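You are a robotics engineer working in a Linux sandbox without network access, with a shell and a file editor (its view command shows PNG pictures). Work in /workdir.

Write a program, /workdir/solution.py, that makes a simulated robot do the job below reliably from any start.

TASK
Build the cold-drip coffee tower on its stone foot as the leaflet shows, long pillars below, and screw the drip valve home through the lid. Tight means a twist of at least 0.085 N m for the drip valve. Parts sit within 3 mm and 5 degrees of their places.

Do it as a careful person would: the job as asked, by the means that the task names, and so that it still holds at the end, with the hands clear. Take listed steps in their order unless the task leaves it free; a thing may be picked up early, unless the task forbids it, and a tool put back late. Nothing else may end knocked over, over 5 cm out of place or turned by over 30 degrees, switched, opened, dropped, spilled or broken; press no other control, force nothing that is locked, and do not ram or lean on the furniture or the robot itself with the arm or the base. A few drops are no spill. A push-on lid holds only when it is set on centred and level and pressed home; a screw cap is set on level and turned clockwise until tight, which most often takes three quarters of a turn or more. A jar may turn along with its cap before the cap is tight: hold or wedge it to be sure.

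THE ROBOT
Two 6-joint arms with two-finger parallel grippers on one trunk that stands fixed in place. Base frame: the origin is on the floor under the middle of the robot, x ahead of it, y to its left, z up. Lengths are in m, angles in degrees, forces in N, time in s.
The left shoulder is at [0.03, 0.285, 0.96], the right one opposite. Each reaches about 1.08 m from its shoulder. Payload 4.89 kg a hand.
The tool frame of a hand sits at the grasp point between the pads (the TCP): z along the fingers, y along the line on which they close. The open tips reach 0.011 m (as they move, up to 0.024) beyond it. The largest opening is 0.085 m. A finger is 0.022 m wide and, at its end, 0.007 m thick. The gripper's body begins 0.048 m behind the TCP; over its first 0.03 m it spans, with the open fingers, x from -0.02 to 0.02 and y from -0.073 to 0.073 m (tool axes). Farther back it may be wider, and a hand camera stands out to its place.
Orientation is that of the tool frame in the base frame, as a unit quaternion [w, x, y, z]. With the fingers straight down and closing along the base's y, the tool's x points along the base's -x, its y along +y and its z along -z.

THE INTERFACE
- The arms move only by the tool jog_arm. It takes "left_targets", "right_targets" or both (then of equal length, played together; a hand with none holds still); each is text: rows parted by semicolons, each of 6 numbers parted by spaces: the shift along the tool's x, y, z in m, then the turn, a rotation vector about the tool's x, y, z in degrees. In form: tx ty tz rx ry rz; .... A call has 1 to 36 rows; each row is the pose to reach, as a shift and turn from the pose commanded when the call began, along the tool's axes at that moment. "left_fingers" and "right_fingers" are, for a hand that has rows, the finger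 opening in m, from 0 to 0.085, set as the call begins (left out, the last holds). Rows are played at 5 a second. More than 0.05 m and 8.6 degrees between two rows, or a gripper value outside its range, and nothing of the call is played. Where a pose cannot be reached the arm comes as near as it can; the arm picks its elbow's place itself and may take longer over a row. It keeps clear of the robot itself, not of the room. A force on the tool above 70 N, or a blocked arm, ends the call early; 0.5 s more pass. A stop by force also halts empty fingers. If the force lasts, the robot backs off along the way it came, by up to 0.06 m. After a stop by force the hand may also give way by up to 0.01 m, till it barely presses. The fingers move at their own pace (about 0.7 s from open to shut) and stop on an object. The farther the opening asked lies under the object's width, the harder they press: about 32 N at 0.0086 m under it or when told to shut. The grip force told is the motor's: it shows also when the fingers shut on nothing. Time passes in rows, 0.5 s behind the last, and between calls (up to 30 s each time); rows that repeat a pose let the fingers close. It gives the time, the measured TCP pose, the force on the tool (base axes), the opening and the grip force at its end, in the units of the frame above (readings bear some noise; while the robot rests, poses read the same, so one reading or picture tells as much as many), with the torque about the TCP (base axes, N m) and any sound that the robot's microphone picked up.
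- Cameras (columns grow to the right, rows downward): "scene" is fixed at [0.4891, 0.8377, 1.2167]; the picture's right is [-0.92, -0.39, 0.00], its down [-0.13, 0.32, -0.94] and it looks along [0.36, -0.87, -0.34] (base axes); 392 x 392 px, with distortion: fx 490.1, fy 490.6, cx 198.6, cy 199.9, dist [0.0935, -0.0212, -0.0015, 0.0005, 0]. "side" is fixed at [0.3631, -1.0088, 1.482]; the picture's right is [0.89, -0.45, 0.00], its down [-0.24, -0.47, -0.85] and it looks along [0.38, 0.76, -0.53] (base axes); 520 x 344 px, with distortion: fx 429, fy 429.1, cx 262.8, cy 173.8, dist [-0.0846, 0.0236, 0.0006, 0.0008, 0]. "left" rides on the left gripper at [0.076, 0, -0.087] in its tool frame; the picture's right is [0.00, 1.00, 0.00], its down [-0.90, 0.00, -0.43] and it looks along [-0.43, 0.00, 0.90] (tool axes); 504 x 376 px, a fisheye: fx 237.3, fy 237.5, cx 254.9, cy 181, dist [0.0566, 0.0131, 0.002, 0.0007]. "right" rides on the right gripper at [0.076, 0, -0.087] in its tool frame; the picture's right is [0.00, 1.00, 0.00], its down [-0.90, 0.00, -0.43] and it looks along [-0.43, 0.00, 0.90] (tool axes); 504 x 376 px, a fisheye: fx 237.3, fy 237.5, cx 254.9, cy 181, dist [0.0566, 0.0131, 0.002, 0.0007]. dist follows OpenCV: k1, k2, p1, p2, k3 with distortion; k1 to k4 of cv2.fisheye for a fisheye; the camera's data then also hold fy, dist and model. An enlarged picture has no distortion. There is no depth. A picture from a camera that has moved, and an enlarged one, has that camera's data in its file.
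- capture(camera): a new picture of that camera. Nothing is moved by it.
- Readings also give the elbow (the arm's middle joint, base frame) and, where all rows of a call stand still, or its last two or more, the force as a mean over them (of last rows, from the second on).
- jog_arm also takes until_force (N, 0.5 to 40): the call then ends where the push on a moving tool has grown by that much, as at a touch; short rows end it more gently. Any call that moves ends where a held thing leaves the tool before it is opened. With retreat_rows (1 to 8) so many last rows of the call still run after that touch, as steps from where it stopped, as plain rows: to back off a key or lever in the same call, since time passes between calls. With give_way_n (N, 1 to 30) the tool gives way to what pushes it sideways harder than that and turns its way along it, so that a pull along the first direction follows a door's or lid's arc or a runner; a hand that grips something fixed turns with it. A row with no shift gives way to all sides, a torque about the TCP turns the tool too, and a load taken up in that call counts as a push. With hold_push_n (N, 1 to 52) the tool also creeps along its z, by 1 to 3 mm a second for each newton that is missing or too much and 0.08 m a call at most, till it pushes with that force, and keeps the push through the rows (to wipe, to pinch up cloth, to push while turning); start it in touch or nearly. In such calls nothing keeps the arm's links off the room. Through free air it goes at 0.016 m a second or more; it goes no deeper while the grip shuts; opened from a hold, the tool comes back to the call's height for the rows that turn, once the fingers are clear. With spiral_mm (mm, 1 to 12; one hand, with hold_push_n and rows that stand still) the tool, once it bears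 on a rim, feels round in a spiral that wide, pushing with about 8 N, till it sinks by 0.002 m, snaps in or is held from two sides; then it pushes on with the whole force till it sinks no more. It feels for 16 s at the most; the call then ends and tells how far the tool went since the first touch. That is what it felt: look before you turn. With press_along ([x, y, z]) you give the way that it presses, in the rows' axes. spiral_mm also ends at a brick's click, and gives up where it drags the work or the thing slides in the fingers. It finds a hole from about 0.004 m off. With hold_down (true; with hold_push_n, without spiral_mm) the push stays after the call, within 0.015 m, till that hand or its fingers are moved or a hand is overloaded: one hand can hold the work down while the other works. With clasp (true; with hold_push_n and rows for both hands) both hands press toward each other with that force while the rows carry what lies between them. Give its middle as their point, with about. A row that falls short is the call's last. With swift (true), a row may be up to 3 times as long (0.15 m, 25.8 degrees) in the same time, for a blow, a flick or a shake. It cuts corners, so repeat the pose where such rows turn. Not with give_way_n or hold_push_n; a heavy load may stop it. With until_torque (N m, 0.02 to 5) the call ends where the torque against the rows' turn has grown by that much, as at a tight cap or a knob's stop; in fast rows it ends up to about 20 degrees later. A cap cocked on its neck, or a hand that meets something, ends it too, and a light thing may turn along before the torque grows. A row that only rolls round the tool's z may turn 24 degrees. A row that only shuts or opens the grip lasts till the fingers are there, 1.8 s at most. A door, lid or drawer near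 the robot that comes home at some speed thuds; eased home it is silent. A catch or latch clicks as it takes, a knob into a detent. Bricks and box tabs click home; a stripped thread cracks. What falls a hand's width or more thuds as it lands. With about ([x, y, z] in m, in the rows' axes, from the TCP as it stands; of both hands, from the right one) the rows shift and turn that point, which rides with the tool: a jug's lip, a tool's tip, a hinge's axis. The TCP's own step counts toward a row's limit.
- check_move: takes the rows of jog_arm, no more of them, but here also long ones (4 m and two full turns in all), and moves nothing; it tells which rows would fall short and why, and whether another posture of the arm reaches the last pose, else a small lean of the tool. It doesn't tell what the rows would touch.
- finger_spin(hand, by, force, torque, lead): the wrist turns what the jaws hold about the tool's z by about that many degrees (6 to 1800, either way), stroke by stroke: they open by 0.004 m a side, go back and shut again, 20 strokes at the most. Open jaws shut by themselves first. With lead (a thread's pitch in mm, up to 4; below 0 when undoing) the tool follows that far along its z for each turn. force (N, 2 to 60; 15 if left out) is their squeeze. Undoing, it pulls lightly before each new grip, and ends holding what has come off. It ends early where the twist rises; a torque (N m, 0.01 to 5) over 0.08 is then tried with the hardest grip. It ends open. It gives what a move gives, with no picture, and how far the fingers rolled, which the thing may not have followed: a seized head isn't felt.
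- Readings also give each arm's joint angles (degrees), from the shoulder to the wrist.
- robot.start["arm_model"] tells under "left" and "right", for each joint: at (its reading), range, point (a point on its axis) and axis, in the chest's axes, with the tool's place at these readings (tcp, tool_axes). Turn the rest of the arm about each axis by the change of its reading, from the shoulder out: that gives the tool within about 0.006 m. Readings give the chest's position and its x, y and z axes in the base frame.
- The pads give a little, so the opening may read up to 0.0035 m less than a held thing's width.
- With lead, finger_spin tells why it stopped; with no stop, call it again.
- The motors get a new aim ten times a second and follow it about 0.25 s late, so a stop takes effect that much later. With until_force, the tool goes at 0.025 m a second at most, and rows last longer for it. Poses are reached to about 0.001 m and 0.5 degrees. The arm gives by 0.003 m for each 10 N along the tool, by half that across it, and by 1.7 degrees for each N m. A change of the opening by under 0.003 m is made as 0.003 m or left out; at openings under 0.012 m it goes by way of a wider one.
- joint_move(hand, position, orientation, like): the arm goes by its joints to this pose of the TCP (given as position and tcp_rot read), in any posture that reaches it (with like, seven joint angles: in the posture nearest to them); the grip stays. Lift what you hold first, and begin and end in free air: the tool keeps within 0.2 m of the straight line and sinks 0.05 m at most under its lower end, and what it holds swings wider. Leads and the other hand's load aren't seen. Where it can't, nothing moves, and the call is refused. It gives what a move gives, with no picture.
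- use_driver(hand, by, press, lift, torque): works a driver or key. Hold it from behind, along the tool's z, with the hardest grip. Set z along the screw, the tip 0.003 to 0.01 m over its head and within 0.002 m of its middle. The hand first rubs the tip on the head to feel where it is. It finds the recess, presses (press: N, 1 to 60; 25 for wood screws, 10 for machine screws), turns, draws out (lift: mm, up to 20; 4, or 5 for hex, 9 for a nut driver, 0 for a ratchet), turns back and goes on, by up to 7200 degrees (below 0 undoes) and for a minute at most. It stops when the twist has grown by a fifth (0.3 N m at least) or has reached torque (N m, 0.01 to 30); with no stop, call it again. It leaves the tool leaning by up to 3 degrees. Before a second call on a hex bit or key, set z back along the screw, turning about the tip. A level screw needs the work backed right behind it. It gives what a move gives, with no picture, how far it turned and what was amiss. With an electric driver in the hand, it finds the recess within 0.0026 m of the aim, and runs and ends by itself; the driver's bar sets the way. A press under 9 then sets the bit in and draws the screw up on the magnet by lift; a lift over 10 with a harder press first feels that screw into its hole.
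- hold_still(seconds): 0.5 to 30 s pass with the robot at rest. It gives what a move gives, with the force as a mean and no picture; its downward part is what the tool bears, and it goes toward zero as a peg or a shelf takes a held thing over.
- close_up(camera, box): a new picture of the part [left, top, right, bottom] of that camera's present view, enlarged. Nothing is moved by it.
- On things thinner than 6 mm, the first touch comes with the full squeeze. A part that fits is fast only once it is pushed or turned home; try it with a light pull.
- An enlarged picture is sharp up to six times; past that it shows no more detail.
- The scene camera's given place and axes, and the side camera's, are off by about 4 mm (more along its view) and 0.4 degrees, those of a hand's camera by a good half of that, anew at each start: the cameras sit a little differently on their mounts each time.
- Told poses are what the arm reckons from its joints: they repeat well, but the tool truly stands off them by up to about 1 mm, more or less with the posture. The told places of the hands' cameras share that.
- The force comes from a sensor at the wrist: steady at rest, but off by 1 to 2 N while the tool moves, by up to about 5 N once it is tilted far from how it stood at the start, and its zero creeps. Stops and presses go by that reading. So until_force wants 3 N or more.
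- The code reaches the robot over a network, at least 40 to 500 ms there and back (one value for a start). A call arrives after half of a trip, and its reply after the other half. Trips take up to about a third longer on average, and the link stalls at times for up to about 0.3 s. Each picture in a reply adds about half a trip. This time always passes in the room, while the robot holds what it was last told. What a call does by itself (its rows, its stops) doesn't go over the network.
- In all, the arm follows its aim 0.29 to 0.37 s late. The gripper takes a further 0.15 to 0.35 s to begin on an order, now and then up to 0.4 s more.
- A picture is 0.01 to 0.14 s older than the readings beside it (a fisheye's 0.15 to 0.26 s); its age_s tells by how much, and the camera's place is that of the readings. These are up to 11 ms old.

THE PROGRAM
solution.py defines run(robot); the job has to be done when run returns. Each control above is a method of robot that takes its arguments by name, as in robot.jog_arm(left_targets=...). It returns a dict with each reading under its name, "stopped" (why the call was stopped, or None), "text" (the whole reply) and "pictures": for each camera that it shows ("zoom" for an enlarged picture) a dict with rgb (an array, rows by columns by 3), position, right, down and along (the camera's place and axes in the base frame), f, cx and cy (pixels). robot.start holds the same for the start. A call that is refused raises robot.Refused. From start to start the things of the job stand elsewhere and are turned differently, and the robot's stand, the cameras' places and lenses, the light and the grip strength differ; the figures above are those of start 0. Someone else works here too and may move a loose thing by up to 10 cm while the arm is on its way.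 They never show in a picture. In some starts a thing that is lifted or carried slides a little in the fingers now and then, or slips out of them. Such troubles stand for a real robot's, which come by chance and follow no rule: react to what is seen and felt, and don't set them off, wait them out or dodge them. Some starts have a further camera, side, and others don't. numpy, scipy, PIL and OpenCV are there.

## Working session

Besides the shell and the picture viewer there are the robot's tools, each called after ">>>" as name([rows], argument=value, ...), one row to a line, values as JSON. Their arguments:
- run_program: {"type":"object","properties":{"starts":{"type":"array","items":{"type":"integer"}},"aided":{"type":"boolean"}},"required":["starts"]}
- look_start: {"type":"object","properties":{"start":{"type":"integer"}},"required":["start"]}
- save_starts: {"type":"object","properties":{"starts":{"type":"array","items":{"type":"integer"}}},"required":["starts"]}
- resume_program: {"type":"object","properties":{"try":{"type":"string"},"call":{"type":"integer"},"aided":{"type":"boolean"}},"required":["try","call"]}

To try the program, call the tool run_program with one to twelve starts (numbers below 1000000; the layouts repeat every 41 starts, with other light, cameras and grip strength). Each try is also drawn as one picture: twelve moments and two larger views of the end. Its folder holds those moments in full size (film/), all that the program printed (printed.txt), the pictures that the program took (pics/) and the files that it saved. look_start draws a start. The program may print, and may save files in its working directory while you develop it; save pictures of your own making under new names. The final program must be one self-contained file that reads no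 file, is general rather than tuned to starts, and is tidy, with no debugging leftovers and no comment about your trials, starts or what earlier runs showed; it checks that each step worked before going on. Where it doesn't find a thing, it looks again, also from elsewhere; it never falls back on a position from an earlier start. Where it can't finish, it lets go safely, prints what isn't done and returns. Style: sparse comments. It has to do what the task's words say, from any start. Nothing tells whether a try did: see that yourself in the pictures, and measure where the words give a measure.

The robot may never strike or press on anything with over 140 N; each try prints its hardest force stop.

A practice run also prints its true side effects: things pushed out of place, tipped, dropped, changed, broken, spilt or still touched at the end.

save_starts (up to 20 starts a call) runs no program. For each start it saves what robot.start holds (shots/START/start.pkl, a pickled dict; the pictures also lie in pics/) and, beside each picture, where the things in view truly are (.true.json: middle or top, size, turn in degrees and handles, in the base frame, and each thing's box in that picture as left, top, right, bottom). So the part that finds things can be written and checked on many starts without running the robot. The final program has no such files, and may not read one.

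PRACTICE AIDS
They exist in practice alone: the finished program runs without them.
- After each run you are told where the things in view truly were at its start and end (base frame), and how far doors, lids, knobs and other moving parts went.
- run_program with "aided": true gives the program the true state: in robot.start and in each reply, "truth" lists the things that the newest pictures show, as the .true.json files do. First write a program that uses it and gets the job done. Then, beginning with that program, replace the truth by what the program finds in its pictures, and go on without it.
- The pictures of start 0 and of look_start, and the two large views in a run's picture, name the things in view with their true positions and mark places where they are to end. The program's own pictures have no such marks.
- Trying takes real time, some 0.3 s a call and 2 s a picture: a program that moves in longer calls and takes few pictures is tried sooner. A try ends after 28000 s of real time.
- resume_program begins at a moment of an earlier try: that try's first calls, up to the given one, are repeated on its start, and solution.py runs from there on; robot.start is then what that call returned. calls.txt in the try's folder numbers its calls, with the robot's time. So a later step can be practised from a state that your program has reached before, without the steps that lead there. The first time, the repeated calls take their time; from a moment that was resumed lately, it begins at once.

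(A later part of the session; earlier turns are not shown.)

```bash
cd /workdir; cat mk.sh; wc -l src/*.py; ls runs | tail -5; cat src/e_build.py
```

```text
#!/bin/bash
# mk.sh [dev files...] : build solution.py
cd /workdir; cat src/[a-z]_*.py "$@" > solution.py; python3 -c "import solution"
  327 src/a_geom.py
  268 src/b_vision.py
  222 src/c_cell.py
  202 src/d_find.py
  452 src/e_build.py
  182 src/f_valve.py
 1653 total
025_start64
025_start65
025_start66
026_start56
027_start65


# ---------------------------------------------------------------- building

# kind: width between the pads, lowest height of the finger tips on the part, the grip's distance from its axis,
# how far it goes into its seat (all mm), and the push that seats it (N)
HANDLING = {'carafe': (49.6, 69, 0, 4, 6), 'long pillar': (18, 92, 0, 9, 10), 'short pillar': (18, 59, 0, 9, 10),
            'shelf': (49.5, 2.5, 53.3, 9, 11), 'beaker': (55.6, 50, 0, 37, 5), 'filter': (15, 73, 0, 74, 4),
            'globe': (56.4, 71, 0, 16, 5), 'lid': (25, 16.8, 0, 8, 5), 'valve': (25, 98.5, 0, 93, 4)}
# kind: the width at which it is taken up after a fall, and the heights on its axis where that can be done (mm)
FALLEN_GRIP = {'long pillar': (18.2, 64, 52, 40, 28, 16), 'short pillar': (18.2, 38, 30, 22, 14),
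               'valve': (6, 72, 58, 44, 30), 'filter': (5, 46, 36, 26), 'lid': (58, 11), 'carafe': (72, 24),
               'beaker': (55.6, 17), 'globe': (55.4, 5)}
HOVER, LIFT = 0.05, 0.025
LEANS = (12, 19, 26, 34, 42, 51, 60)
MEETING = 0.6, 1.02  # how far ahead, and how high, one hand passes a part to the other
ATTEMPTS = 7
GAZE = 0.04 * UP    # where the watching camera looks, from a seat


class Displaced(Exception):
    """What should bear a part is not where it was."""


def grip_width(part):
    return (FALLEN_GRIP if part.fallen else HANDLING)[part.kind][0] * MM


def opening(width, cramped=False):
    """How far the fingers open round a part of this width."""
    return min(width + (11 if cramped else 18) * MM, 0.085)


def grasp(kind, yaw, lean, side):
    """The tool's pose in the part's frame."""
    width, low, offset = np.array(HANDLING[kind][:3]) * MM
    R = facing(yaw, lean)
    crossing = UP * (low + 6 * MM * math.sin(math.radians(lean))) + side * offset * R[:, 1]
    return pose(crossing - R @ [5 * MM, 0, tip(width)], R)


class Seat:
    """Where a part belongs: at offset in the frame of the first of the parts that bear it."""

    def __init__(self, kind, bearers, offset):
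        self.kind, self.bearers, self.offset = kind, bearers, np.array(offset, float)
        self.entry = HANDLING[kind][3] * MM

    @property
    def T(self):
        first, *pillars = self.bearers
        place = first.base + swing(first.axis, UP) @ first.T[:3, :3] @ self.offset
        R = swing(first.axis, UP) @ first.T[:3, :3]
        if self.kind == 'shelf':
            place[:2] = np.mean([p.at(p.shape.height) for p in pillars], axis=0)[:2]
        return pose(place, R)

    def error(self, part):
        """The shift, and the turn about its base, that would bring the part here."""
        R = swing(part.axis, UP)
        if part.shape.holed:
            R = rot(UP, (heading(self.T[:3, 0]) - heading(R @ part.T[:3, 0]) + 60) % 120 - 60) @ R
        return self.T[:3, 3] - part.base, R


class Planner(Finder):
    """Chooses hands, grasps and ways."""

    def __init__(self, robot):
        super().__init__(robot)
        self.misses = []    # tool poses at which the fingers ran into something

    def cost_at(self, hand, part, T, rise, others, touched):
        """How awkward it is to hold the part with the tool at T, and to come or go by rise; None if that can't be done."""
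        room, width = min(posture(hand, T)[0], posture(hand, shifted(T, rise))[0]), grip_width(part)
        if room < 14 or self.lowest(T, width) < min(BOARD, part.bottom) + MM:
            return None
        wide, gap = opening(width, part.fallen), 0.02
        for share in (0, 0.5, 1):
            gap = min(gap, self.clearance(hand, shifted(T, rise * share), wide, others))
            if gap < (1.5 if part.fallen else 4) * MM:
                return None
        if self.clearance(hand, T, width + 9 * MM, touched) < -1.5 * MM:
            return None
        askew = abs((heading(-T[:3, 0]) - heading(T[:3, 3] - shoulder_of(hand)) + 180) % 360 - 180)
        missed = sum(far < 0.01 and turn < 20 for far, turn in (apart(T, miss) for miss in self.misses))
        return 3 * (1 - gap / 0.02) + max(0, 36 - room) / 16 + askew / 70 + 2 * missed

    def holds(self, hand, part, lean, side, rise, others, touched):
        """The ways round to hold the part by its top as it stands: {yaw: (cost, tool pose)}."""
        poses = {yaw: part.T @ grasp(part.kind, yaw, lean, side) for yaw in range(0, 360, 12)}
        costs = {yaw: self.cost_at(hand, part, T, part.axis * rise, others, touched) for yaw, T in poses.items()}
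        return {yaw: (cost, poses[yaw]) for yaw, cost in costs.items() if cost is not None}

    def at_goal(self, part, goal, bearers, parts):
        """Points to keep off while the part is set down, and points that the fingers may come close to."""
        return self.cloud(p for p in parts if p is not part and p not in bearers), self.cloud([part.moved(goal), *bearers])

    def plans(self, part, goal, bearers, parts, entry):
        """Ways to take the part to the pose goal, best first: (cost, hand, tool pose there, tool pose at the goal)."""
        here = self.cloud(p for p in parts if p is not part), apply(part.T, part.shape.cloud)
        there, found = self.at_goal(part, goal, bearers, parts), []
        for hand, lean, side in itertools.product(HANDS, LEANS, (1, -1) if part.shape.holed else (0,)):
            picks = self.holds(hand, part, lean, side, HOVER, *here)
            puts = picks and self.holds(hand, part.moved(goal), lean, side, entry + LIFT, *there)
            pairs = [(picks[a][0] + puts[b][0], a, b) for a in picks for b in puts if not (part.shape.holed and (a - b) % 120)]
            if pairs:
                cost, a, b = min(pairs)
                cost += abs(lean - 17) / 25 + 0.5 * (hand != self.nearer_hand(part.base))
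                found.append((cost, hand, picks[a][1], puts[b][1]))
        return sorted(found, key=lambda plan: plan[0])

    def lookout(self, hand, point, parts):
        """The tool pose from which this hand's camera sees the point from the side."""
        cloud = self.cloud(part for part in parts if not part.hand)
        for distance, elevation, yaw in itertools.product((0.33, 0.37, 0.42), (24, 32, 40), (62, 50)):
            T = self.viewpoint(point, -SIDE[hand] * yaw, elevation, distance)
            if self.free_at(hand, T, cloud):
                return T
        raise Trouble(f'the {hand} camera finds no place to watch from')

    def can_carry(self, hand, part, T, width, start, end, cloud):
        """Whether the hand that holds the part with the tool at T has a free way from start to end."""
        load = part.moved(part.T)
        load.grip = inverse(T) @ part.T
        return self.route(hand, start, end, width, cloud, load) is not None

    def watched(self, hand, part, goal, parts):
        """Points for the hand to keep off while the other one watches the goal."""
        stand = self.lookout(OTHER[hand], goal[:3, 3] + GAZE, parts)
        return np.vstack([self.cloud(p for p in parts if p is not part), self.arm_cloud(OTHER[hand], stand, 0.085)])

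    def plan(self, part, goal, bearers, parts, entry):
        """The best of the plans that has free ways to the part and on to the goal, or None."""
        width = HANDLING[part.kind][0] * MM
        for cost, hand, pick, put in self.plans(part, goal, bearers, parts, entry)[:8]:
            cloud = self.watched(hand, part, goal, parts)
            if (self.route(hand, parking(hand), shifted(pick, part.axis * HOVER), opening(width), cloud) and
                    self.can_carry(hand, part, pick, width, shifted(pick, UP * (part.sunk + LIFT)),
                                   shifted(put, UP * (entry + LIFT)), cloud)):
                return cost, hand, pick, put
        return None

    def fallen_picks(self, part):
        """Ways to take up a fallen part that leave its top free, best first: (cost, hand, the part's pose, tool pose)."""
        width, *heights = np.array(FALLEN_GRIP[part.kind]) * MM
        here, found = (self.cloud(p for p in self.parts if p is not part), apply(part.T, part.shape.cloud)), []
        for axis in (part.axis, -part.axis) if 'pillar' in part.kind else (part.axis,):
            lying = pose(part.middle - axis * part.shape.height / 2, rot(UP, heading(axis)) @ rot(Y, angle(axis, UP)))
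            for yaw, lean in itertools.product(range(0, 360, 12), range(-180, 180, 10)):
                R = lying[:3, :3] @ facing(yaw, lean)
                slant = angle(R[:, 2], -UP)
                if abs(lean) < 70 or slant > 52 or abs(R[2, 1]) > 0.42:
                    continue
                for hand, height in itertools.product(HANDS, heights):
                    for depth in np.array([14, 9, 7, 5, 3]) * MM:
                        T = pose(apply(lying, UP * height) - R[:, 2] * (tip(width) - depth), R)
                        cost = self.cost_at(hand, part, T, -R[:, 2] * HOVER, *here)
                        if cost is not None:
                            cost += slant / 40 + 2 * abs(R[2, 1]) + 0.5 * (hand != self.nearer_hand(part.base))
                            found.append((cost + heights.index(height) / 8 + max(0, 7 - depth / MM) / 5, hand, lying, T))
                            break
        return sorted(found, key=lambda pick: pick[0])

    def meetings(self, giver, part, pick, puts):
        """Ways to hand over a part that was picked up at pick, best first: (the giver's pose, the taker's, its put)."""
        taker, place, found = OTHER[giver], np.array([MEETING[0], self.foot.base[1], MEETING[1]]), []
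        widths = {giver: FALLEN_GRIP[part.kind][0] * MM, taker: HANDLING[part.kind][0] * MM}
        for yaw, lean, roll in itertools.product(range(0, 121, 20), range(15, 76, 15), range(0, 360, 30)):
            offer = pose(place, facing(-SIDE[giver] * yaw, lean) @ rot(UP, roll))
            there, room = offer @ inverse(pick) @ part.T, posture(giver, offer)[0]
            if room < 20 or there[2, 2] < -0.1:
                continue
            for (lean, (cost, put)), yaw in itertools.product(puts.items(), range(0, 360, 30)):
                take = there @ grasp(part.kind, yaw, lean, 0)
                cramp = max(0, 45 - room) + max(0, 45 - posture(taker, take)[0])
                found.append((cost + cramp / 16 + (apart(pick, offer)[1] + apart(take, put)[1]) / 90, offer, take, put, there))
        others = self.cloud(p for p in self.parts if p is not part)
        for _, offer, take, put, there in sorted(found, key=lambda meeting: meeting[0])[:400]:
            poses = {giver: (offer, shifted(offer, -offer[:3, 2] * HOVER)), taker: (take, shifted(take, there[:3, 2] * HOVER))}
            clouds = {hand: self.arm_cloud(hand, poses[hand][0], opening(widths[hand])) for hand in HANDS}
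            if all(self.lowest(T, 0.085) > CLUTTER and self.clearance(hand, T, 0.085, others, room=18) > 0.025 and
                   self.clearance(hand, T, opening(widths[hand]), clouds[OTHER[hand]]) > 5 * MM
                   for hand in HANDS for T in poses[hand]):
                yield offer, take, put

    def relay(self, part, goal, bearers, entry):
        """How one hand takes up a fallen part and the other takes it over: (giver, pick, offer, take, put), or None."""
        there, puts = self.at_goal(part, goal, bearers, self.parts), {hand: {} for hand in HANDS}
        for hand, lean in itertools.product(HANDS, LEANS[:5]):
            ways = self.holds(hand, part.moved(goal), lean, 0, entry + LIFT, *there).values()
            if ways:
                cost, put = min(ways, key=lambda way: way[0])
                puts[hand][lean] = cost + abs(lean - 17) / 25, put
        others, width = self.cloud(p for p in self.parts if p is not part), FALLEN_GRIP[part.kind][0] * MM
        for _, giver, part.T, pick in [pick for pick in self.fallen_picks(part) if puts[OTHER[pick[1]]]][:12]:
            taker = OTHER[giver]
            if not self.route(giver, parking(giver), shifted(pick, -pick[:3, 2] * HOVER), opening(width, True), others):
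                continue
            for offer, take, put in itertools.islice(self.meetings(giver, part, pick, puts[taker]), 4):
                offered = part.moved(offer @ inverse(pick) @ part.T)
                if (self.can_carry(giver, part, pick, width, shifted(pick, UP * LIFT), offer, others) and
                        self.can_carry(taker, offered, take, HANDLING[part.kind][0] * MM, take,
                                       shifted(put, UP * (entry + LIFT)), self.watched(taker, part, goal, self.parts))):
                    return giver, pick, offer, take, put
        return None


class Builder(Planner):
    """Picks the parts up and sets them into their seats."""

    def watch(self, hand, point):
        T = self.lookout(hand, point, self.parts)
        if apart(T, self.tool(hand))[0] > 0.03:
            self.travel(hand, T, fingers=0.085)

    def take(self, hand, part, G, width, side):
        """Comes in from the side given and closes the fingers on the part with the grasp G."""
        T = part.T @ G
        self.move(hand, shifted(T, side * 0.03))
        if self.feel(hand, T, 6, step=4 * MM):
            short = (self.tool(hand) - T)[:3, 3] @ side
            self.move(hand, shifted(self.tool(hand), side * (HOVER if short > 2.5 * MM else 2 * MM)))
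            if short > 2.5 * MM:
                self.misses.append(T)
                raise Trouble(f'the fingers met something on their way to the {part.kind}')
        self.rest(hand, width - 12 * MM, rows=6)
        if abs(self.width(hand) - width) > min(4 * MM, 0.7 * width):
            self.let_go(hand, side * HOVER, width)
            raise Trouble(f'the fingers did not close on the {part.kind}')
        grip = inverse(self.tool(hand)) @ part.T
        grip = turned(grip, swing(grip[:3, 2], grip[:3, 2] * [1, 0, 1]), np.zeros(3))
        grip[1, 3] = inverse(G)[1, 3]
        part.hand, part.grip, part.width, part.origin = hand, grip, self.width(hand), None

    def pick(self, hand, part, T):
        """Lifts the part with the tool at T, after a last look from just above."""
        G, before, side = inverse(part.T) @ T, part.T, -T[:3, 2] if part.fallen else part.axis
        width = grip_width(part)
        self.travel(hand, shifted(T, side * HOVER), fingers=opening(width, part.fallen))
        view = self.zoom(hand, apply(part.T, part.shape.cloud))
        part.T = best_shift([view], part, [part.T], lattice(4 * MM, MM), self.parts)[1]
        if fit([view], {part: slack(3, 0.5, 1, 2)}, self.parts)[part] < SEEN:
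            part.T = before
            raise Trouble(f'the {part.kind} is no longer where it was')
        self.take(hand, part, G, width, side)
        if part.sunk:
            self.fixtures = np.vstack([self.fixtures, part.base + Shape.skin(0, 0.012, 0, part.sunk)])
        sunk, part.sunk = part.sunk, 0.0
        part.origin = self.tool(hand), sunk
        self.move(hand, shifted(self.tool(hand), side * sunk + UP * LIFT), step=8 * MM)

    def let_go(self, hand, away=UP * HOVER, width=None):
        part = self.held(hand)
        if part:
            part.hand = None
        self.rest(hand, opening(width or self.width(hand)), rows=6)
        self.move(hand, shifted(self.tool(hand), away), step=0.012)

    def views_of(self, part, bearers, hands=HANDS):
        """Pictures from both hands of a part and of what bears it."""
        near = np.vstack([apply(p.T, p.shape.cloud) for p in (part, *bearers)])
        views = []
        for hand in hands:
            points = near
            if hand == part.hand:
                points = near[(apply(inverse(self.tool(hand)), near)[:, 2] > 0) & (np.hypot(*(near - part.base)[:, :2].T) < 0.09)]
            views.append(self.zoom(hand, points))
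        return views

    def measure(self, part, bearers, slid=True):
        """Finds how the held part lies in the fingers, and where its bearers stand."""
        views = self.views_of(part, bearers)
        tool = self.tool(part.hand)
        heights = [bearer.base[2] for bearer in bearers]
        fit(views, {bearer: self.standing(bearer) for bearer in bearers}, self.parts)
        pads = apply(tool, np.array([0, 0, tip(self.width(part.hand)) - 8 * MM]))
        poses = [turned(part.T, rot(tool[:3, 1], a), pads) for a in (np.arange(-24, 25, 2) if slid else (-2, 0, 2))]
        shifts = (lattice(0.012 if slid else 3 * MM, MM) @ tool[:3, [0, 2, 1]].T)
        part.T = best_shift(views, part, poses, shifts, self.parts)[1]
        spreads = {bearer: self.standing(bearer) for bearer in bearers}
        shares = fit(views, {part: slack(3, 3, 3, 3), **spreads}, self.parts, start=1.5 * MM)
        for bearer, z in zip(bearers, heights):
            bearer.T = pose([*bearer.base[:2], z], swing(bearer.axis, UP) @ bearer.T[:3, :3])
        if bearers and max(shares[bearer] for bearer in bearers) < 0.75 * SEEN:
            raise Displaced(f'the {bearers[0].kind} is no longer where it was')
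        if shares[part] < SEEN:
            part.T = tool @ part.grip
            raise Trouble(f'the {part.kind} is not to be seen in the fingers')
        part.grip = inverse(tool) @ part.T

    @staticmethod
    def standing(part):
        return slack(0.8, 0.1, 0.1, 0.4 if part.shape.holed else 0.01)

    def aimed(self, part, seat, height, aside=0.0):
        """The tool pose that holds the part upright, height over its seat."""
        shift, R = seat.error(part)
        return shifted(turned(self.tool(part.hand), R, part.base), shift + UP * height + aside)

    def insert(self, part, seat):
        """Lowers the held part into its seat, guided by both cameras; it stays held."""
        hand, push = part.hand, HANDLING[part.kind][4]
        self.measure(part, seat.bearers)
        for aside in ((0, 0), (0, 0), (1.3, 0), (-1.3, 0), (0, 1.3), (0, -1.3)):
            aside = np.array([*aside, 0]) * MM
            for _ in range(3):
                self.move(hand, self.aimed(part, seat, seat.entry + 8 * MM, aside), step=0.01)
                self.measure(part, seat.bearers, slid=False)
                shift, R = seat.error(part)
                if norm(flat(shift + aside)) < 1.5 * MM and norm(spin_of(R)) < math.radians(1.2):
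                    break
            self.move(hand, self.aimed(part, seat, seat.entry + 3 * MM, aside), step=0.005)
            self.feel(hand, self.aimed(part, seat, -5 * MM, aside), push, step=1.5 * MM)
            self.measure(part, seat.bearers)
            if seat.error(part)[0][2] > -2 * MM:
                return
            print(f'The {part.kind} stopped short of its seat; trying again.')
            self.move(hand, shifted(self.tool(hand), UP * (seat.entry + 8 * MM + seat.error(part)[0][2])), step=0.005)
        raise Trouble(f'the {part.kind} does not go into its seat')

    def fetch(self, part, goal, bearers=(), entry=0.0):
        """Picks up the part and carries it to a little above the pose goal."""
        gaze = goal[:3, 3] + GAZE
        if part.kind in TIPPY and not part.fallen:
            hand = self.nearer_hand(part.base)
            self.watch(OTHER[hand], gaze)
            if not self.inspect(hand, part):
                raise Trouble(f'the {part.kind} is no longer where it was')
        plan = self.relay(part, goal, bearers, entry) if part.fallen else self.plan(part, goal, bearers, self.parts, entry)
        if not plan:
            raise Trouble(f'no hand gets at the {part.kind}')
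        if part.fallen:
            self.hand_over(part, *plan[:-1])
            self.watch(OTHER[part.hand], gaze)
        else:
            _, hand, pick, _ = plan
            self.watch(OTHER[hand], gaze)
            self.pick(hand, part, pick)
        self.travel(part.hand, shifted(plan[-1], UP * (entry + LIFT)))

    def hand_over(self, part, giver, pick, offer, take):
        """Takes up a fallen part with one hand and passes it, top first, to the other."""
        taker, width = OTHER[giver], HANDLING[part.kind][0] * MM
        G = inverse(offer @ inverse(pick) @ part.T) @ take
        self.park(taker)
        self.pick(giver, part, pick)
        self.travel(giver, offer)
        self.travel(taker, shifted(part.T @ G, part.axis * HOVER), fingers=opening(width))
        self.measure(part, [])
        self.take(taker, part, G, width, part.axis)
        self.let_go(giver, -offer[:3, 2] * HOVER)

    def free_spot(self, near):
        spots = [np.array([0.57, self.foot.base[1] + y, TABLE]) for y in (-0.38, -0.26, -0.14, 0.14, 0.26, 0.38)]
        return min((spot for spot in spots if not overlaps(Part('foot', pose(spot)), self.parts)), key=lambda s: norm(s - near))

    def put_down(self, part):
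        """Sets a held part back where it was taken from, or else on a free spot of the table."""
        hand = part.hand
        T, sunk = part.origin or (pose(self.free_spot(parking(hand)[:3, 3]), facing(0, 19)), 0.0)
        if not part.origin:
            T = shifted(T, UP * (TABLE - self.lowest(T, self.width(hand), part)))
        self.travel(hand, shifted(T, UP * (sunk + LIFT)))
        self.feel(hand, shifted(T, -5 * MM * UP), 5)
        part.sunk = sunk
        self.let_go(hand)

    def persist(self, parts, work, seat=None):
        """Does work on the handiest of the parts and returns that one; it is looked for anew whenever this goes wrong."""
        for attempts_left in reversed(range(ATTEMPTS)):
            part = min(parts, key=lambda part: (part.fallen, norm(part.base - self.foot.base)))
            try:
                work(part)
                return part
            except Trouble as trouble:
                if not attempts_left:
                    raise
                print(f'Trying again: {trouble}.')
            if part.hand:
                with contextlib.suppress(Slipped):
                    self.put_down(part)
            for hand in HANDS:
                if self.width(hand) < 0.08:
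                    self.move(hand, shifted(self.tool(hand), UP * LIFT), step=0.012)
            if seat and norm(flat(seat.error(part)[0])) < 0.03 and self.sits(part, seat, anew=True):
                return part
            self.search(part)

    def add(self, seat):
        """Takes a loose part to the seat, and checks that it sits there."""
        def work(part):
            self.fetch(part, seat.T, seat.bearers, seat.entry)
            self.insert(part, seat)
            self.let_go(part.hand)
            if not self.sits(part, seat):
                raise Trouble(f'the {part.kind} does not sit in its seat')

        self.built.append(self.persist([part for part in self.of(seat.kind) if part not in self.built], work, seat))
        return self.built[-1]

    def sits(self, part, seat, anew=False):
        """Whether a part that was let go sits in its seat. If it is seen askew there, that pose is noted."""
        shift, R = seat.error(part)
        before, part.T = part.T, shifted(turned(part.T, R, part.base), shift)
        if anew:
            hand = self.nearer_hand(part.base)
            self.park(OTHER[hand])
            views = [self.views_of(part, seat.bearers, [hand])[0] for _ in self.circle_round(hand, part, 3, CLOSE)]
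        else:
            views = self.views_of(part, seat.bearers)
        fit(views, {bearer: self.standing(bearer) for bearer in seat.bearers}, self.parts)
        share = fit(views, {part: slack(2, 2, 2, 2)}, self.parts, start=1.5 * MM, wobble=0.1 * MM)[part]
        shift, R = seat.error(part)
        if share < SEEN:
            part.T = before
            return False
        if norm(shift) > 2.8 * MM or math.degrees(norm(spin_of(R))) > 4:
            return False
        part.T = pose([*part.base[:2], seat.T[2, 3]], swing(part.axis, UP) @ part.T[:3, :3])
        return True

    def clear_the_back(self):
        """Brings forward what the finished tower would bar the way to."""
        foot = self.foot
        frame = [Part('shelf', shifted(foot.T, UP * z)) for z in (0.133, 0.225)]
        frame += [Part('long pillar', pose(apply(foot.T, hole + UP * z))) for hole in HOLES for z in (0.015, 0.107)]
        for kind, height in (('globe', 0.227), ('lid', 0.302), ('filter', 0.25)):
            for part in self.of(kind):
                if norm(flat(part.base - foot.base)) > 0.3:
                    continue
                stay = [p for p in self.parts if p.kind in TIPPY or p is foot]
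                plan = self.plan(part, shifted(foot.T, UP * height), frame, stay + frame, HANDLING[kind][3] * MM)
                if not plan or plan[0] > 1.6:
                    self.persist([part], self.set_aside)

    def set_aside(self, part):
        side = SIDE[self.nearer_hand(part.base + Y * 0.12)]
        self.fetch(part, pose(self.free_spot(self.foot.base + Y * 0.14 * side)))
        hand = part.hand
        self.measure(part, [])
        upright = turned(self.tool(hand), swing(part.axis, UP), part.base)
        self.move(hand, upright)
        self.feel(hand, shifted(upright, UP * (TABLE - 5 * MM - part.base[2])), 5)
        self.let_go(hand)

    def storey(self, floor, kind):
        """Three pillars in the holes of floor, and a shelf on them."""
        holes = sorted(HOLES, key=lambda hole: -(floor.T[:3, :3] @ hole) @ [1, 0.3, 0])
        level = floor.shape.height - PEG
        pillars = [self.add(Seat(kind, [floor], hole + UP * level)) for hole in holes]
        return self.add(Seat('shelf', [floor, *pillars], UP * (level + SHAPES[kind].height - PEG)))
```

```bash
cd /workdir; cat src/f_valve.py; cat dev/drop.py dev/hooks.py dev/q.py
```

```text
# ---------------------------------------------------------------- the valve, and the whole job

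SNUG, TIGHT = 0.12, 0.16    # N m: where the run-down stops, and how far the valve is then tightened
KNOB_OPEN, KNOB_SHUT = 0.04, 0.012
DRIFT = 1.6 * MM            # how far the lid may end beside the foot's axis
SADDLE = 0.064              # the opening at which the fingers rest on the globe's shoulders


class Job(Builder):
    def strokes(self, hand, home):
        """Tool poses on the valve's knob over the widest clockwise stroke that the arm can make."""
        ahead, best = heading(home - shoulder_of(hand)), []
        cloud = self.cloud(part for part in self.parts if part.kind not in ('valve', 'lid'))
        for lean in (19, 26, 33):
            poses = [pose(home) @ grasp('valve', ahead + a, lean, 0) for a in range(45, -46, -5)]
            usable = [self.clearance(hand, T, KNOB_OPEN, cloud, room=16) > 5 * MM for T in poses]
            runs = itertools.groupby(zip(poses, usable), lambda pair: pair[1])
            best = max([best, *([T for T, _ in run] for good, run in runs if good)], key=len)
            if len(best) >= 16:
                break
        if len(best) < 7:
            raise Trouble('the arm cannot turn the valve')
        return best

    def saddle(self, hand, globe, strokes):
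        """Tool poses clear of the other hand's strokes: just over the globe's shoulders, and drawn back from there."""
        swept = np.vstack([self.arm_cloud(OTHER[hand], T, KNOB_OPEN) for T in strokes[::2] + strokes[-1:]])
        tower = self.cloud(part for part in self.parts if part.kind not in ('globe', 'lid', 'valve'))
        options = []
        for yaw, lean in itertools.product(range(20, 101, 5), (68, 74, 80, 86)):
            R = facing(-SIDE[hand] * yaw, lean)
            T = pose(globe.at(71 * MM) - R @ [11 * MM, 0, tip(SADDLE) - 10 * MM], R)
            back = shifted(T, -0.09 * unit(flat(R[:, 2])))
            gap = min(self.clearance(hand, P, 0.085, cloud, room=14)
                      for P, cloud in ((T, swept), (back, swept), (shifted(T, -7 * MM * UP), tower), (back, tower)))
            options.append((gap, T, back))
        gap, T, back = max(options, key=lambda option: option[0])
        if gap < 4 * MM:
            raise Trouble('the other hand cannot get at the globe')
        return T, back

    def bear_down(self, hand, saddle):
        """Presses the globe onto its shelf, so that it cannot turn with the valve."""
        for _ in range(3):
            self.move(hand, saddle, step=0.012)
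            self.rest(hand, SADDLE, rows=4)
            self.feel(hand, shifted(saddle, -0.012 * UP), 3)
            down = [round(float(v), 3) for v in -self.tool(hand)[2, :3]]
            self.play(hand, [self.tool(hand)] * 8, hold_push_n=8, press_along=down, hold_down=True)
            if self.bears(hand, saddle):
                return
        raise Trouble('the globe cannot be held')

    def bears(self, hand, saddle):
        return self.force(hand)[2] > 4 and saddle[2, 3] - self.tool(hand)[2, 3] < 0.014

    def twist(self, hand, point):
        """The torque that the hand feels about the upright through point."""
        readings = []
        for _ in range(2):
            self.call('hold_still', seconds=0.5)
            readings.append(self.torque(hand) + np.cross(self.tool(hand)[:3, 3] - point, self.force(hand)))
        return np.mean(readings, axis=0)[2]

    def tighten(self, hand, home, end):
        """Turns on in small steps, at most to the pose end. Returns the twist once it is tight, else None."""
        self.rest(hand, KNOB_OPEN, rows=4)
        while apart(self.tool(hand), end)[1] > 3:
            twist = unloaded = self.twist(hand, home)
            self.rest(hand, KNOB_SHUT, rows=5)
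            while twist - unloaded < TIGHT + 0.01 and apart(self.tool(hand), end)[1] > 3:
                self.play(hand, [turned(self.tool(hand), rot(UP, -2.5), home)] * 3)
                twist = self.twist(hand, home)
            # The sensor's zero creeps, so only the drop on letting go counts.
            self.rest(hand, KNOB_OPEN, rows=4)
            twist -= self.twist(hand, home)
            if twist > TIGHT:
                return twist
        return None

    def screw(self, valve, lid, globe):
        """Screws the valve home while the other hand holds the globe. Returns the twist that it took."""
        hand = min(HANDS, key=lambda hand: norm(self.tool(hand)[:3, 3] - valve.middle))
        helper = OTHER[hand]
        home = np.array([*valve.base[:2], lid.at(26 * MM)[2] - 96.8 * MM])
        strokes = self.strokes(hand, home)
        saddle, back = self.saddle(helper, globe, strokes)
        middle = strokes[len(strokes) // 2]
        self.go_to_knob(hand, middle)
        self.move(hand, strokes[0])
        self.travel(helper, back, fingers=0.085)
        twist, turn = None, 0.0
        try:
            while twist is None and turn < 2200:
                if not self.bears(helper, saddle) or not turn:
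                    self.bear_down(helper, saddle)
                self.rest(hand, KNOB_OPEN)
                self.move(hand, strokes[0])
                self.rest(hand, KNOB_SHUT, rows=5)
                if 'torque' in (self.play(hand, strokes[1:], until_torque=SNUG) or ''):
                    twist = self.tighten(hand, home, strokes[-1])
                turn += max(5, apart(self.tool(hand), strokes[0])[1])
        finally:
            self.rest(hand, KNOB_OPEN, rows=4)
            self.move(helper, saddle, step=0.005)
            self.rest(helper, 0.085, rows=4)
            self.move(helper, back, step=0.015)
            self.let_go(hand, UP * 0.018, 0.025)
        if twist is None:
            raise Trouble('the valve does not come tight')
        self.watch(helper, lid.base)
        self.check_home(valve, lid, globe)
        drift = flat(lid.base - self.foot.base)
        if norm(drift) > DRIFT:
            self.centre(hand, shifted(middle, flat(lid.base - home)), drift)
            self.check_home(valve, lid, globe)
        return twist

    def go_to_knob(self, hand, T):
        self.travel(hand, shifted(T, UP * LIFT), fingers=KNOB_OPEN)
        self.move(hand, T, step=0.012)

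    def check_home(self, valve, lid, globe):
        seat = Seat('valve', [lid, globe], UP * -70 * MM)
        if not self.sits(valve, seat) and not self.sits(valve, seat, anew=True):
            raise Trouble('the valve is not seen to sit home')

    def centre(self, hand, T, drift):
        """Takes the knob at T and eases the top of the tower back over the foot, within the play of its joints."""
        self.go_to_knob(hand, T)
        self.rest(hand, KNOB_SHUT, rows=5)
        self.feel(hand, shifted(self.tool(hand), -drift), 8, step=0.4 * MM)
        self.let_go(hand, UP * 0.018)
        for part in self.built[-3:]:
            part.T = shifted(part.T, -drift / 2)

    def begin(self):
        self.take_stock()
        self.clear_the_back()
        self.add(Seat('carafe', [self.foot], UP * 20 * MM))

    def build(self):
        try:
            self.begin()
        except Displaced as trouble:
            print(f'Starting anew: {trouble}.')
            self.stand_clear()
            self.begin()
        lower = self.storey(self.foot, 'long pillar')
        beaker = self.add(Seat('beaker', [lower], UP * -18 * MM))
        self.add(Seat('filter', [beaker, lower], UP * 4 * MM))
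        upper = self.storey(lower, 'short pillar')
        globe = self.add(Seat('globe', [upper], UP * 2 * MM))
        lid = self.add(Seat('lid', [globe, upper], UP * 75 * MM))
        valve = self.add(Seat('valve', [lid, globe], UP * -67 * MM))
        twist = self.screw(valve, lid, globe)
        print(f'The tower stands, and the valve is tight at {twist:.2f} N m.')

    def stand_clear(self):
        """Puts down what is still held, and takes both hands away."""
        for hand in HANDS:
            with contextlib.suppress(Trouble):
                if self.held(hand):
                    self.put_down(self.held(hand))
            try:
                self.park(hand)
            except Trouble as trouble:
                print(f'The {hand} hand stays where it is: {trouble}.')


def run(robot):
    job = Job(robot)
    try:
        job.build()
    except Exception as trouble:
        placed = [part.kind for part in job.built]
        missing = [kind for kind, (count, _) in KIT.items() if placed.count(kind) < count]
        print(f'Not finished: {trouble}. Still to be set: {", ".join(missing) or "nothing"}. '
              'The valve is not known to be tight and home.')
    job.stand_clear()
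DROPS=[('long pillar','filter','lid'),('valve','short pillar','shelf'),('long pillar','beaker','valve'),('filter','carafe','lid'),('long pillar','short pillar','globe'),('filter','valve','lid')]
_trav=Cell.travel
def travel(self,hand,goal,fingers=None):
    p=self.held(hand)
    if not hasattr(D,'rng'):
        D.rng=np.random.default_rng(int(abs(self.robot.start['right_position'][0]*1e4)+abs(self.robot.start['pictures']['left']['f']*10))); D.todo=list(DROPS[D.rng.integers(6)]); print('#DROPS',D.todo)
    if p and p.kind in D.todo and sys._getframe(1).f_code.co_name=='fetch' and (p.kind!='long pillar' or D.rng.uniform()<.6 or len(self.built)==3):
        D.todo.remove(p.kind)
        if p.kind in GLASS:
            T=self.tool(hand); self.move(hand,shifted(turned(T,rot(T[:3,1],-38),p.middle),UP*.02))
        else:
            stops=self.route(hand,self.tool(hand),goal,self.width(hand),self.obstacles(hand),p); path=[]; a=self.tool(hand)
            for b in stops: path+=between(a,b,.02,4); a=b
            ok=[T for T in path if norm(flat((T@p.grip)[:3,3]-self.foot.base))>.13+p.shape.radius] or path[:1]
            for T in ok[:1+D.rng.integers(len(ok))]: last=T
            self.move(hand,*[s for s in stops if any(apart(s,T)[0]<1e-6 for T in path[:[id(T) for T in path].index(id(last))])],last)
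        w=self.width(hand); p.hand=None; self.rest(hand,w+.02,rows=8); self.rest(hand,w,rows=3); self.call('capture',camera=hand)
        print('DROP',p.kind,'from',f1(p.middle))
        raise Slipped('dropped')
    return _trav(self,hand,goal,fingers)
Cell.travel=travel
traced(Job,'centre',lambda s,h,T,d:f1(d))


# ---- dev hooks
import pickle, time, sys, os
NAMES={'tower foot':'foot','ring shelf':'shelf','coffee carafe':'carafe','grounds beaker':'beaker','stemmed filter':'filter','water globe':'globe','globe lid':'lid','drip valve':'valve','long pillar':'long pillar','short pillar':'short pillar'}
class D: n=0; truth=[]; cell=None; k=0; last=None
def f1(v,s=1000): return '('+' '.join('%.1f'%(x*s) for x in v)+')'
def terr(p):
    c=[t for t in D.truth if NAMES.get(t['name'])==p.kind]
    if not c: return ''
    t=min(c,key=lambda t:norm(np.array(t['centre'])-p.middle))
    return ' err%s tilt %.1f/%s'%(f1(p.middle-t['centre']),angle(p.axis,UP),t['tilt'])
_call=Cell.call
def call(self,name,**a):
    D.n+=1; D.cell=self; r=_call(self,name,**a)
    t=r.get('truth'); t=t['things'] if isinstance(t,dict) else t
    if t and r.get('pictures'):
        D.truth=t+[u for u in D.truth if u['name'] not in [x['name'] for x in t]]
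    if r.get('stopped'):
        h='left' if 'left_targets' in a else 'right'
        print('   #%d stop: %s | F%s'%(D.n,r['stopped'][:110],f1(self.force(h),1)))
    for k in r:
        if not k.startswith(('left','right','chest','stopped')) and k not in('time_s','text','stopped','pictures','truth') and r[k]: print('   #%d KEY %s: %s'%(D.n,k,str(r[k])[:200]))
    return r
Cell.call=call
_fit=fit
def fit(views,spreads,scene=(),**k):
    before={p:p.T for p in spreads}; q=_fit(views,spreads,scene,**k)
    if spreads:
        p=next(iter(spreads)); who=sys._getframe(1).f_code.co_name
        print('   #%d %s %s q=%.2f at%s moved%s%s'%(D.n,who,p.kind,q[p],f1(p.base),f1(p.base-before[p][:3,3]),terr(p)),' '.join('%.2f'%q[o] for o in list(spreads)[1:]))
        if (len(views)<=2 or k.get('mounts')) and views:
            ims=[]
            for v in views[:4]:
                im=np.zeros((504,504,3),np.uint8); im[:v.rgb.shape[0],:v.rgb.shape[1]]=v.rgb[:504,:504]
                for o in spreads:
                    for u,w in v.edges(o,list({*scene,*spreads}))[1]: im[int(round(w)),int(round(u))]=(255,0,255) if o is p else (0,255,255)
                ims.append(im[::-1,::-1,::-1])
            cv2.imwrite('ov_%03d.jpg'%D.n,np.hstack(ims),[1,93])
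    return q
def traced(cls,name,fmt):
    f=getattr(cls,name)
    def g(self,*a,**k):
        print('#%d t=%.0f cpu=%.0f %s %s'%(D.n,self.reading['time_s'],time.process_time(),name,fmt(self,*a)))
        return f(self,*a,**k)
    setattr(cls,name,g)
def state(self):
    return dict(parts=[(p.kind,p.T,p.sunk,p.hand,p.grip,p in self.built) for p in self.parts],order=[self.parts.index(p) for p in self.built],mount=self.mount,fixtures=self.fixtures,n=D.n,reading={k:v for k,v in self.reading.items() if k not in('pictures','truth')},lens={h:{k:v for k,v in c.items() if k!='rgb'} for h,c in self.lens.items()})
def ck(self,seat,*a):
    pickle.dump(state(self),open('state_%03d.pkl'%D.n,'wb')); return seat.kind
traced(Builder,'add',ck)
traced(Builder,'pick',lambda s,h,p,T:'%s %s yaw %.0f lean %.0f room %.0f'%(h,p.kind,heading(-T[:3,0]),angle(T[:3,2],-UP),posture(h,T)[0]))
traced(Builder,'insert',lambda s,p,seat:'yaw %.0f w %.1f F %.0f'%(heading(-s.tool(p.hand)[:3,0]),s.width(p.hand)*1000,s.reading[p.hand+'_grip_force']))
traced(Builder,'search',lambda s,p:p.kind)
traced(Builder,'hand_over',lambda s,p,g,*T:'%s by %s '%(p.kind,g)+' '.join('z%s x%s'%(f1(t[:3,2],1),f1(t[:3,0],1)) for t in T))
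traced(Builder,'set_aside',lambda s,p:p.kind)
_err=Seat.error
def err(self,p):
    s,R=_err(self,p); t='     seat error %s turn%s'%(f1(s),f1(np.degrees(spin_of(R)),1))
    if t!=D.last: print(t); D.last=t
    return s,R
Seat.error=err

def restore(robot,blob):
    import base64,zlib
    st=pickle.loads(zlib.decompress(base64.b64decode(blob)))
    class R:
        Refused=robot.Refused
        start={**st.get('reading',{}),**robot.start,'pictures':{h:{**c,'rgb':np.zeros((376,504,3),np.uint8)} for h,c in st['lens'].items()}}
        def __getattr__(s,k): return getattr(robot,k)
    j=Job(R()); D.n=st['n']; j.mount=st['mount']; j.fixtures=st['fixtures']
    for k,T,sunk,hand,grip,b in st['parts']:
        p=Part(k,T,sunk); p.hand,p.grip=hand,grip; j.parts.append(p)
    j.foot=j.parts[0]; j.built=[j.parts[i] for i in st['order']]
    if 'left_position' not in j.reading: j.call('hold_still',seconds=.5)
    return j

_play=Cell.play
def play(self,hand,*a,**k):
    p=self.held(hand); w=self.width(hand)
    try: r=_play(self,hand,*a,**k)
    except Slipped as e:
        print('!!! #%d SLIP %s tool%s w %.1f'%(D.n,e,f1(self.tool(hand)[:3,3]),self.width(hand)*1000))
        for c in ('scene',hand): self.call('capture',camera=c)
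        for t in D.truth:
            if NAMES.get(t['name'])==p.kind: print('   ',t['name'],t['centre'],t['tilt'],t['yaw'])
        raise
    return r
Cell.play=play
_tw=Job.tighten
def tighten(self,*a):
    r=_tw(self,*a); print('#%d tighten -> %s'%(D.n,r)); return r
Job.tighten=tighten
traced(Job,'bear_down',lambda s,h,T:'%s F%s w%.1f'%(h,f1(s.force(h),1),s.width(h)*1000))
_pr=print
def print(*a,**k):
    if sys.exc_info()[0] and a and str(a[0]).startswith(('Not finished','Trying again')):
        import traceback; _pr('   at',[f.name for f in traceback.extract_tb(sys.exc_info()[2])])
    _pr(*a,**k)
def quiet(f):
    import traceback
    def g(robot):
        out=sys.stdout; log=open('log.txt','w'); sys.stdout=log
        try: f(robot)
        except Exception: traceback.print_exc(file=log); print('EXC',traceback.format_exc().strip().split('\n')[-1][:200],file=out)
        finally:
            sys.stdout=out; log.close()
            L=open('log.txt').read().split('\n')
            print('\n'.join([l[:150] for l in L if l[:1] not in '# ' and not l.startswith('Traceback') and not l.startswith('<run')][-6:]))
    return g

_twist=Job.twist
def twist(self,*a):
    r=_twist(self,*a); print('      twist %.3f'%r); return r
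Job.twist=twist

run=quiet(run)
```

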